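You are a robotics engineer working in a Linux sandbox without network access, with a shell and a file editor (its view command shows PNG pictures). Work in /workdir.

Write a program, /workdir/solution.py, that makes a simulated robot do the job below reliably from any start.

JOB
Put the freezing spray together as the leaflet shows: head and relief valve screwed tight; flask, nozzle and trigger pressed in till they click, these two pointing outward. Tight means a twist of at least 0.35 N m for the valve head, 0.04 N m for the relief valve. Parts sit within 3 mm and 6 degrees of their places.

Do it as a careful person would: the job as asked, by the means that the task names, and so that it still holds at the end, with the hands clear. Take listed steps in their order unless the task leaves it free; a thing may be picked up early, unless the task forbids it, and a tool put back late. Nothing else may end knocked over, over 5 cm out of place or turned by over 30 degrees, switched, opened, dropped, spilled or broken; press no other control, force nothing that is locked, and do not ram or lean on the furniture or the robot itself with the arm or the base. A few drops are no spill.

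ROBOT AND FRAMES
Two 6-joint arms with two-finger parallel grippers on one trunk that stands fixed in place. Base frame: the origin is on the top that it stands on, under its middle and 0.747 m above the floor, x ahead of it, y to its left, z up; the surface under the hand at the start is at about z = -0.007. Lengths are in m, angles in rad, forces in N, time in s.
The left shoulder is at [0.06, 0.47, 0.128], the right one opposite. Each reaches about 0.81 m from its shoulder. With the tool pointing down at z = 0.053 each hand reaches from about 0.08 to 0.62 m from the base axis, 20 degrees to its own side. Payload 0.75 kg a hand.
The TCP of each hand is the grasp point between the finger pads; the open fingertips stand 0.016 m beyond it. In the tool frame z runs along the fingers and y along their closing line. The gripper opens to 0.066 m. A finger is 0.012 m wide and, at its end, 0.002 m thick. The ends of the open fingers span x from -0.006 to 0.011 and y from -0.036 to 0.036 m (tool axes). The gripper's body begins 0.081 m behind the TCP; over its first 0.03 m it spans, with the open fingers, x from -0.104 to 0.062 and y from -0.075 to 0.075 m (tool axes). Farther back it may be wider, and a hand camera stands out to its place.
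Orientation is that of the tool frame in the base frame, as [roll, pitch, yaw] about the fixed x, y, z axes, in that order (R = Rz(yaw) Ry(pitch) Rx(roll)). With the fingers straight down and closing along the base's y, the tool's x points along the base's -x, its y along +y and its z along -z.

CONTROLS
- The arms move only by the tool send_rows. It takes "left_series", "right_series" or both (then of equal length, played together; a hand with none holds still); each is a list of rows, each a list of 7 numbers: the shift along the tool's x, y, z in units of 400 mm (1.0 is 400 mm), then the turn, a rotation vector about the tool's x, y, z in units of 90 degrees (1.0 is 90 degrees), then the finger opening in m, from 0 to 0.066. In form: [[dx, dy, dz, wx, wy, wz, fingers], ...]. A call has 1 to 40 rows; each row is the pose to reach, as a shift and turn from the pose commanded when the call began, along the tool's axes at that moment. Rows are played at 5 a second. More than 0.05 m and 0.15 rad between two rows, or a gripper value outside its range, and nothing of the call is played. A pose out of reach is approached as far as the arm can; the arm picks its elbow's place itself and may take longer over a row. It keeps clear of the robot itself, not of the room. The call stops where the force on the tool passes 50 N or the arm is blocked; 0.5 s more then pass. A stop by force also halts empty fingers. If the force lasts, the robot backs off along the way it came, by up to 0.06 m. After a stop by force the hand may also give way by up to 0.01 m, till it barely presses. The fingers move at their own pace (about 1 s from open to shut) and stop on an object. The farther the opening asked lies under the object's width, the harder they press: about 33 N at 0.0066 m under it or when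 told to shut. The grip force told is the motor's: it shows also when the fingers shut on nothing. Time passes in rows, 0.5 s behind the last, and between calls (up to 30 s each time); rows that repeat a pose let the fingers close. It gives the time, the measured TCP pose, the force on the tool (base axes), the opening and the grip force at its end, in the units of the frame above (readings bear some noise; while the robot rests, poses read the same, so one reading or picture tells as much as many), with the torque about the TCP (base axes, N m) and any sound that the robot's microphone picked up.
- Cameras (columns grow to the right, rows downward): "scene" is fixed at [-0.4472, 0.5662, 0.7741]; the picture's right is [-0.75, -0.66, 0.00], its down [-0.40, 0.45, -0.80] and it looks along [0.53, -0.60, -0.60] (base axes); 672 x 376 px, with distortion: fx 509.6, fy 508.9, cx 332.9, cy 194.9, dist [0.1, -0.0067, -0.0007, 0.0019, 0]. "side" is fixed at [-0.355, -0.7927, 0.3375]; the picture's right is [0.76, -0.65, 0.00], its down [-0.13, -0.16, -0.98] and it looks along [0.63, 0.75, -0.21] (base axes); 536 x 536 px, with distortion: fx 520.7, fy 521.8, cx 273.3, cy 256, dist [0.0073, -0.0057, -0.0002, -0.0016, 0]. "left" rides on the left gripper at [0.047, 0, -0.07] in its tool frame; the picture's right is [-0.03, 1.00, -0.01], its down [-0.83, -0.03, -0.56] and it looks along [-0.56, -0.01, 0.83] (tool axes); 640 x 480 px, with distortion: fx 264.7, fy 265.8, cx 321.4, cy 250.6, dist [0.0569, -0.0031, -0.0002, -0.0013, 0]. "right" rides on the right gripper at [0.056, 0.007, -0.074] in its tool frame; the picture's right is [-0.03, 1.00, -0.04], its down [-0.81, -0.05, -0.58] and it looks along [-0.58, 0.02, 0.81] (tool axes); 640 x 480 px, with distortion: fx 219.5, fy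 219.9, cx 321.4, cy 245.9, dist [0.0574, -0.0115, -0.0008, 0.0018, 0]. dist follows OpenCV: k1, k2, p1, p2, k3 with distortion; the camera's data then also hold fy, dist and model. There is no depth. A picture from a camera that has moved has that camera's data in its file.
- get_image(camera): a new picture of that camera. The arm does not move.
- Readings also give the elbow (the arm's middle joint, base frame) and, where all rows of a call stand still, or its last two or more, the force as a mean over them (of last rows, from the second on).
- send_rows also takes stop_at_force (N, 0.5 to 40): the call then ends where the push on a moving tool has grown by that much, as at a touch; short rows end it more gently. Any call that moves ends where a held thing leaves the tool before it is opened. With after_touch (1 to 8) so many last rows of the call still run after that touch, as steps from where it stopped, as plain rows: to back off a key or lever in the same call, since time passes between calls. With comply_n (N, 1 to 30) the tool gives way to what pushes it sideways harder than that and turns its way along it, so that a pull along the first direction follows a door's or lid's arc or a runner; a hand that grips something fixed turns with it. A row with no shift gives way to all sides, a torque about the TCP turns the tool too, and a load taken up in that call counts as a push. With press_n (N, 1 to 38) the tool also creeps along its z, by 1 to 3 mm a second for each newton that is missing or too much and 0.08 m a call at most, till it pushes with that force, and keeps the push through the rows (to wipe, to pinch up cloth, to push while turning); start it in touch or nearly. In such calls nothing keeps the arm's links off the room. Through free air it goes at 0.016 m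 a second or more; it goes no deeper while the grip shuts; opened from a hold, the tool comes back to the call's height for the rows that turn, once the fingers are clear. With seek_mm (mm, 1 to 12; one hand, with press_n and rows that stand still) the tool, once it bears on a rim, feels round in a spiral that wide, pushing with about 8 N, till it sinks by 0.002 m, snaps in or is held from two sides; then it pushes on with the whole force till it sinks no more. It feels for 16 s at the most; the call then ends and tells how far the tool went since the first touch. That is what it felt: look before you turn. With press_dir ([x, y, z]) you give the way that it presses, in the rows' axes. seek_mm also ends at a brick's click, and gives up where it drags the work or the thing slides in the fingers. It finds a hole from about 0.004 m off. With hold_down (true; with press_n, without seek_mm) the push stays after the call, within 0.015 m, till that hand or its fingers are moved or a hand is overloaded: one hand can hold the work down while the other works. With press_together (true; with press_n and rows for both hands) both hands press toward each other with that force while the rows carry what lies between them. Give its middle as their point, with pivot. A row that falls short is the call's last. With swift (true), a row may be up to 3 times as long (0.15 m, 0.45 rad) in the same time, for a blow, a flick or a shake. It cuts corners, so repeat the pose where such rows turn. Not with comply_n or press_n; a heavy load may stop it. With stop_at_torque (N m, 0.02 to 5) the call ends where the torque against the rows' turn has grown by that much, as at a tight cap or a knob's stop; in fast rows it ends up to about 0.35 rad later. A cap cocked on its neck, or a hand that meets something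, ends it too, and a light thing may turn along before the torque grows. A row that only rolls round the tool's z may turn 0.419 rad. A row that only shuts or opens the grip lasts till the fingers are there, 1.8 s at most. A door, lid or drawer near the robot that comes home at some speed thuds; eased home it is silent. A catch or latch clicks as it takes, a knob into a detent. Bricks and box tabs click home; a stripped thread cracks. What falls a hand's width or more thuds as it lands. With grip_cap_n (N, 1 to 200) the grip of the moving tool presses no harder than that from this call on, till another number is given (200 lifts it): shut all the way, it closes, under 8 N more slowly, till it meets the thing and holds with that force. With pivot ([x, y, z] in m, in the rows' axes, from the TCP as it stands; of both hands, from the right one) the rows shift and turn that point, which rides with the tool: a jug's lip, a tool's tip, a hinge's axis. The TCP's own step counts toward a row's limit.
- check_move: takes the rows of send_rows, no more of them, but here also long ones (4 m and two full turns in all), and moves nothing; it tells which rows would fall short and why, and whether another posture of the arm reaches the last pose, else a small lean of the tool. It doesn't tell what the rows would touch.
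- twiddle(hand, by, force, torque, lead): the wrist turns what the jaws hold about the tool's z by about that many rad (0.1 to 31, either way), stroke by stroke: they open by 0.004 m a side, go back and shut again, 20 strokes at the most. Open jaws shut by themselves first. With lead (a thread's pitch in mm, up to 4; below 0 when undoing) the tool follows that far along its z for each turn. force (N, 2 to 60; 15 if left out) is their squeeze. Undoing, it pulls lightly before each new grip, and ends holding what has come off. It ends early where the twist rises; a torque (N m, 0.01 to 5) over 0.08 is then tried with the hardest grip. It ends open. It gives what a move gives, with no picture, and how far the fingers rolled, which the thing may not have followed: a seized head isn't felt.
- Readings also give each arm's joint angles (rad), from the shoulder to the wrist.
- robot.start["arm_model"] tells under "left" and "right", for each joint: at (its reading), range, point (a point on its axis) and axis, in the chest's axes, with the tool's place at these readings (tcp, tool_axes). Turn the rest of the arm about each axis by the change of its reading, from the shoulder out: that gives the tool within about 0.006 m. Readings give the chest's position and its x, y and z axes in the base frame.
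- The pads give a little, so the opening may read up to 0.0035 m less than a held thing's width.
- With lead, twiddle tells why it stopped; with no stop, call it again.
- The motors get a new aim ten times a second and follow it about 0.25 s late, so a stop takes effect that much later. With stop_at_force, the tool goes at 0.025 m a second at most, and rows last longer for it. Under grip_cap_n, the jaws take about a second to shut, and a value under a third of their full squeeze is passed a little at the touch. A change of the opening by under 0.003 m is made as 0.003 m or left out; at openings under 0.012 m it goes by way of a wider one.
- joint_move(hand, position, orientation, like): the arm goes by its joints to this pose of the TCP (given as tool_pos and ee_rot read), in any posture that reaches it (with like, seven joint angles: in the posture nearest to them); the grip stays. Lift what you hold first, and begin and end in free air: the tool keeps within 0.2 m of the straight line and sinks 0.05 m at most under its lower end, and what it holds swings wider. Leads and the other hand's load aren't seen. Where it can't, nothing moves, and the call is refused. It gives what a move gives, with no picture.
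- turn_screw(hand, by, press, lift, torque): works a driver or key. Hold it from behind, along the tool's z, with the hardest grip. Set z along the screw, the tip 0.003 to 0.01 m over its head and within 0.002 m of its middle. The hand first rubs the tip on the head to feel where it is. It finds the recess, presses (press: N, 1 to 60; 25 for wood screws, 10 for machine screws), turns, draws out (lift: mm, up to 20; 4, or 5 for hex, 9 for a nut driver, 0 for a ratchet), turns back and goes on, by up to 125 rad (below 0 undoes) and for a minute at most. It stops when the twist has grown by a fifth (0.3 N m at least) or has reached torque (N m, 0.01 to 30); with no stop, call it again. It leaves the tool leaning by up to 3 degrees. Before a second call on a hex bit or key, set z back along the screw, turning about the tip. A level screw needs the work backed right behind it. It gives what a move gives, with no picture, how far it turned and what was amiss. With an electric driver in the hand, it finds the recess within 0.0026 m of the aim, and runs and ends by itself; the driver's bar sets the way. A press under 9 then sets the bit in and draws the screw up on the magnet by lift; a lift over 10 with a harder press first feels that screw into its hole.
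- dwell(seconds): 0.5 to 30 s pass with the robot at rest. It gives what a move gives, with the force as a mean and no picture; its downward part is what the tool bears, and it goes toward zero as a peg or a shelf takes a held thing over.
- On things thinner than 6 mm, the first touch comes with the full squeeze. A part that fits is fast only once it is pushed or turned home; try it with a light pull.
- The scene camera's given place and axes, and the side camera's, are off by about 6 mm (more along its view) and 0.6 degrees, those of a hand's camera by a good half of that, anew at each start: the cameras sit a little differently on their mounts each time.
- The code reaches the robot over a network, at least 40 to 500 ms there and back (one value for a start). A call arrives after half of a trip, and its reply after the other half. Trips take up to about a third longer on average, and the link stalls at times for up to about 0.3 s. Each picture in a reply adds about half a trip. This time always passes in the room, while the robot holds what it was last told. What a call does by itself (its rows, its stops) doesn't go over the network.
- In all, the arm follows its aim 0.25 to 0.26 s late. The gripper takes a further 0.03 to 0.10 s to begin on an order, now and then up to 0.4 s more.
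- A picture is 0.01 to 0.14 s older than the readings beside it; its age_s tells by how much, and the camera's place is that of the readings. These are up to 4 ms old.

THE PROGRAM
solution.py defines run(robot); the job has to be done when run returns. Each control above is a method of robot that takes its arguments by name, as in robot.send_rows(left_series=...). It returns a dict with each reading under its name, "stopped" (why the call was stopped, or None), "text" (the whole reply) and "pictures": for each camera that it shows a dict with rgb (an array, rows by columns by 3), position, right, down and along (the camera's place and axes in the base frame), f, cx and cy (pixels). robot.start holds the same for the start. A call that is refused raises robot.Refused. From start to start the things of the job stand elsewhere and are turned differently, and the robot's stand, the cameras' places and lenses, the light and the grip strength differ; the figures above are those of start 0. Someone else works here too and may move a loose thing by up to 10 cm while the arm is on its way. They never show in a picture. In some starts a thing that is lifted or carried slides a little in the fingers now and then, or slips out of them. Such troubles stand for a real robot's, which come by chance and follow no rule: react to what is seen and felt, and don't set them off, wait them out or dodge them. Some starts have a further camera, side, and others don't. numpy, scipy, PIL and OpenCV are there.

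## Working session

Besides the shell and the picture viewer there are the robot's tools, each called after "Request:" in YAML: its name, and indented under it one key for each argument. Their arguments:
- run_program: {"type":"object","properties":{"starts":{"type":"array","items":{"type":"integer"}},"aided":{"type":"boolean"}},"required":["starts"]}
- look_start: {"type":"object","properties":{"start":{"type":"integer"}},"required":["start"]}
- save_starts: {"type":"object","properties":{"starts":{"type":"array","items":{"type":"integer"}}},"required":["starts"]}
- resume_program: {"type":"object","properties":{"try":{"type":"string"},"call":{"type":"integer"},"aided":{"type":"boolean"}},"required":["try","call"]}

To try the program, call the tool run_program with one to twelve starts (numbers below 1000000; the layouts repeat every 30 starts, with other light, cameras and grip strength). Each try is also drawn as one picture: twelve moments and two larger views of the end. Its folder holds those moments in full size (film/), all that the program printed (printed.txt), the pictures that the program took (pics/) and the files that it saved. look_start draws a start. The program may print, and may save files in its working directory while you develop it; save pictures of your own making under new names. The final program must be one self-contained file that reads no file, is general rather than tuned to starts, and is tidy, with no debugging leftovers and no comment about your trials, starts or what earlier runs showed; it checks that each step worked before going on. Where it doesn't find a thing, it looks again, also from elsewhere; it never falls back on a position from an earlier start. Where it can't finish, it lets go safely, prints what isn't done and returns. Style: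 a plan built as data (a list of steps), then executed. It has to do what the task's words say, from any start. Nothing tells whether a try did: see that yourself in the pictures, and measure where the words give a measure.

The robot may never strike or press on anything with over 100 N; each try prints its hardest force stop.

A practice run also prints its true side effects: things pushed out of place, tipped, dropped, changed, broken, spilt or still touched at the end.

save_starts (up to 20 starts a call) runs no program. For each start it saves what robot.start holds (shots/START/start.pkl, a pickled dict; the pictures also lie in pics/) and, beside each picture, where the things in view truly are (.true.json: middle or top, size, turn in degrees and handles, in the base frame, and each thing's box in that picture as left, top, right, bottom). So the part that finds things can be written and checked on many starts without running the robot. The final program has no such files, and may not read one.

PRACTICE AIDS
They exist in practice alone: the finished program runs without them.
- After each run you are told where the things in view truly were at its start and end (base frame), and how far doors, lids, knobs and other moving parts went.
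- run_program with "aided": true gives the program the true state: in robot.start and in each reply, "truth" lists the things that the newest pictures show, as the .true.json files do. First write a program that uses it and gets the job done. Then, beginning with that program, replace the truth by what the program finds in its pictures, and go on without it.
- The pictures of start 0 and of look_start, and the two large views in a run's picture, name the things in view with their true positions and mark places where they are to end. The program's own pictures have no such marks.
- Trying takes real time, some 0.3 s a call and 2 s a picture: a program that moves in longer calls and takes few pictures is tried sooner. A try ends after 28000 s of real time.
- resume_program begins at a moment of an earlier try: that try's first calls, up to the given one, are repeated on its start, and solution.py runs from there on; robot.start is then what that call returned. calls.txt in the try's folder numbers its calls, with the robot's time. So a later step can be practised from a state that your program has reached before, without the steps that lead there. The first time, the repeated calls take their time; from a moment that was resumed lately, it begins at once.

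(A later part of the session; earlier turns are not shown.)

Request:
run_program:
  starts: [396,402,406,412]

```text
start 396: the program ran to its end; ended at 1191 s after 630 calls; force stops 0; side effects: none; picture: runs/101_start396/film.png
truly, at the start (base frame, m): spray foot middle [0.174, 0.056, 0.005], turned -72.0 degrees; insulating sleeve middle [0.115, 0.31, 0.029], turned -75.0 degrees; seal ring middle [0.16, -0.087, 0.01]; dip tube middle [0.237, -0.098, 0.055], turned -101.0 degrees; spray flask middle [0.251, 0.245, 0.054], turned -90.0 degrees; valve head middle [-0.011, 0.148, 0.016], turned -59.0 degrees; relief valve middle [0.176, -0.172, 0.015], turned 176.0 degrees; spray nozzle middle [0.192, -0.239, 0.039], turned -78.0 degrees; spray trigger middle [0.254, -0.199, 0.035], turned 102.0 degrees; leaflet middle [0.43, -0.018, 0.129], turned -92.0 degrees; spray parts stand middle [0.209, -0.153, 0.043], turned -78.0 degrees
truly, at the end (base frame, m): spray foot middle [0.123, 0.02, 0.005], turned -154.0 degrees; insulating sleeve middle [0.124, 0.021, 0.054], turned 7.0 degrees; seal ring middle [0.124, 0.021, 0.104]; dip tube middle [0.124, 0.021, 0.085], turned -144.0 degrees; spray flask middle [0.123, 0.02, 0.062], turned -132.0 degrees; valve head middle [0.123, 0.02, 0.129], turned -175.0 degrees; relief valve middle [0.123, 0.02, 0.156], turned 52.0 degrees; spray nozzle middle [0.079, 0.017, 0.16], turned -176.0 degrees; spray trigger middle [0.155, 0.022, 0.129], turned -177.0 degrees; spray parts stand middle [0.208, -0.155, 0.043], turned -78.0 degrees
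The spray is put together.

start 402: the program ran to its end; ended at 1002 s after 698 calls; force stops 1, the hardest at 50 N; side effects: none; picture: runs/101_start402/film.png
truly, at the start (base frame, m): spray foot middle [0.199, 0.099, 0.012], turned -107.0 degrees; insulating sleeve middle [0.277, 0.368, 0.035], turned -81.0 degrees; seal ring middle [0.098, -0.08, 0.016]; dip tube middle [0.174, -0.074, 0.061], turned -160.0 degrees; spray flask middle [0.27, 0.254, 0.06], turned -131.0 degrees; valve head middle [0.102, 0.333, 0.023], turned -82.0 degrees; relief valve middle [0.128, -0.153, 0.022], turned -56.0 degrees; spray nozzle middle [0.165, -0.221, 0.046], turned -64.0 degrees; spray trigger middle [0.225, -0.179, 0.041], turned 116.0 degrees; leaflet middle [0.438, 0.077, 0.127], turned -87.0 degrees; spray parts stand middle [0.16, -0.134, 0.049], turned -64.0 degrees
truly, at the end (base frame, m): spray foot middle [0.128, 0.031, 0.012], turned -158.0 degrees; insulating sleeve middle [0.127, 0.033, 0.06], turned -133.0 degrees; seal ring middle [0.13, 0.031, 0.109]; dip tube middle [0.127, 0.032, 0.091], turned 176.0 degrees; spray flask middle [0.128, 0.031, 0.068], turned -155.0 degrees; valve head middle [0.128, 0.032, 0.135], turned -161.0 degrees; relief valve middle [0.128, 0.032, 0.162], turned -9.0 degrees; spray nozzle middle [0.086, 0.017, 0.166], turned -160.0 degrees; spray trigger middle [0.157, 0.042, 0.135], turned -161.0 degrees; spray parts stand middle [0.16, -0.134, 0.049], turned -64.0 degrees; drying beads tub middle [0.484, -0.576, 0.032], turned -106.0 degrees; leaflet middle [0.438, 0.077, 0.127], turned -87.0 degrees
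The spray is put together.

start 406: the program ran to its end; ended at 1405 s after 773 calls; force stops 0; side effects: none; picture: runs/101_start406/film.png
truly, at the start (base frame, m): spray foot middle [0.129, 0.107, 0.012], turned -91.0 degrees; insulating sleeve middle [0.201, 0.383, 0.036], turned -100.0 degrees; seal ring middle [0.202, -0.045, 0.017]; dip tube middle [0.261, -0.09, 0.061], turned 94.0 degrees; spray flask middle [0.142, 0.234, 0.06], turned -97.0 degrees; valve head middle [0.036, 0.316, 0.023], turned -33.0 degrees; relief valve middle [0.199, -0.096, 0.022], turned -95.0 degrees; spray nozzle middle [0.16, -0.194, 0.046], turned -105.0 degrees; spray trigger middle [0.241, -0.188, 0.041], turned 97.0 degrees; leaflet middle [0.477, 0.169, 0.14], turned -90.0 degrees; spray parts stand middle [0.212, -0.126, 0.049], turned -105.0 degrees
truly, at the end (base frame, m): spray foot middle [0.105, -0.001, 0.012], turned 47.0 degrees; insulating sleeve middle [0.105, 0.0, 0.06], turned 176.0 degrees; seal ring middle [0.106, -0.001, 0.109]; dip tube middle [0.104, 0.0, 0.091], turned -173.0 degrees; spray flask middle [0.105, -0.001, 0.068], turned -9.0 degrees; valve head middle [0.105, -0.001, 0.134], turned -175.0 degrees; relief valve middle [0.105, -0.001, 0.161], turned 21.0 degrees; spray nozzle middle [0.061, -0.007, 0.164], turned -171.0 degrees; spray trigger middle [0.135, 0.002, 0.134], turned -175.0 degrees; spray parts stand middle [0.212, -0.126, 0.049], turned -104.0 degrees; leaflet middle [0.477, 0.169, 0.14], turned -90.0 degrees; drying beads tub middle [0.519, -0.511, 0.036], turned -130.0 degrees
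The spray is put together.

start 412: the program ran to its end; ended at 1392 s after 916 calls; force stops 0; side effects: none; picture: runs/101_start412/film.png
truly, at the start (base frame, m): spray foot middle [0.121, 0.034, 0.006], turned -77.0 degrees; insulating sleeve middle [0.112, 0.265, 0.03], turned -48.0 degrees; seal ring middle [0.233, -0.079, 0.011]; dip tube middle [0.276, -0.138, 0.056], turned 29.0 degrees; spray flask middle [0.252, 0.215, 0.055], turned -101.0 degrees; valve head middle [0.104, 0.138, 0.017], turned -88.0 degrees; relief valve middle [0.198, -0.105, 0.016], turned -129.0 degrees; spray nozzle middle [0.138, -0.208, 0.04], turned -106.0 degrees; spray trigger middle [0.211, -0.238, 0.036], turned 48.0 degrees; leaflet middle [0.444, 0.097, 0.135], turned -82.0 degrees; spray parts stand middle [0.215, -0.153, 0.044], turned -128.0 degrees
truly, at the end (base frame, m): spray foot middle [0.123, -0.006, 0.006], turned 175.0 degrees; insulating sleeve middle [0.123, -0.005, 0.055], turned -99.0 degrees; seal ring middle [0.121, -0.007, 0.105]; dip tube middle [0.123, -0.007, 0.086], turned -148.0 degrees; spray flask middle [0.123, -0.006, 0.063], turned 80.0 degrees; valve head middle [0.123, -0.006, 0.131], turned -171.0 degrees; relief valve middle [0.123, -0.006, 0.159], turned -37.0 degrees; spray nozzle middle [0.079, -0.014, 0.163], turned -170.0 degrees; spray trigger middle [0.154, -0.001, 0.131], turned -171.0 degrees; spray parts stand middle [0.215, -0.154, 0.044], turned -127.0 degrees; leaflet middle [0.444, 0.097, 0.135], turned -82.0 degrees
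The spray is put together.
```

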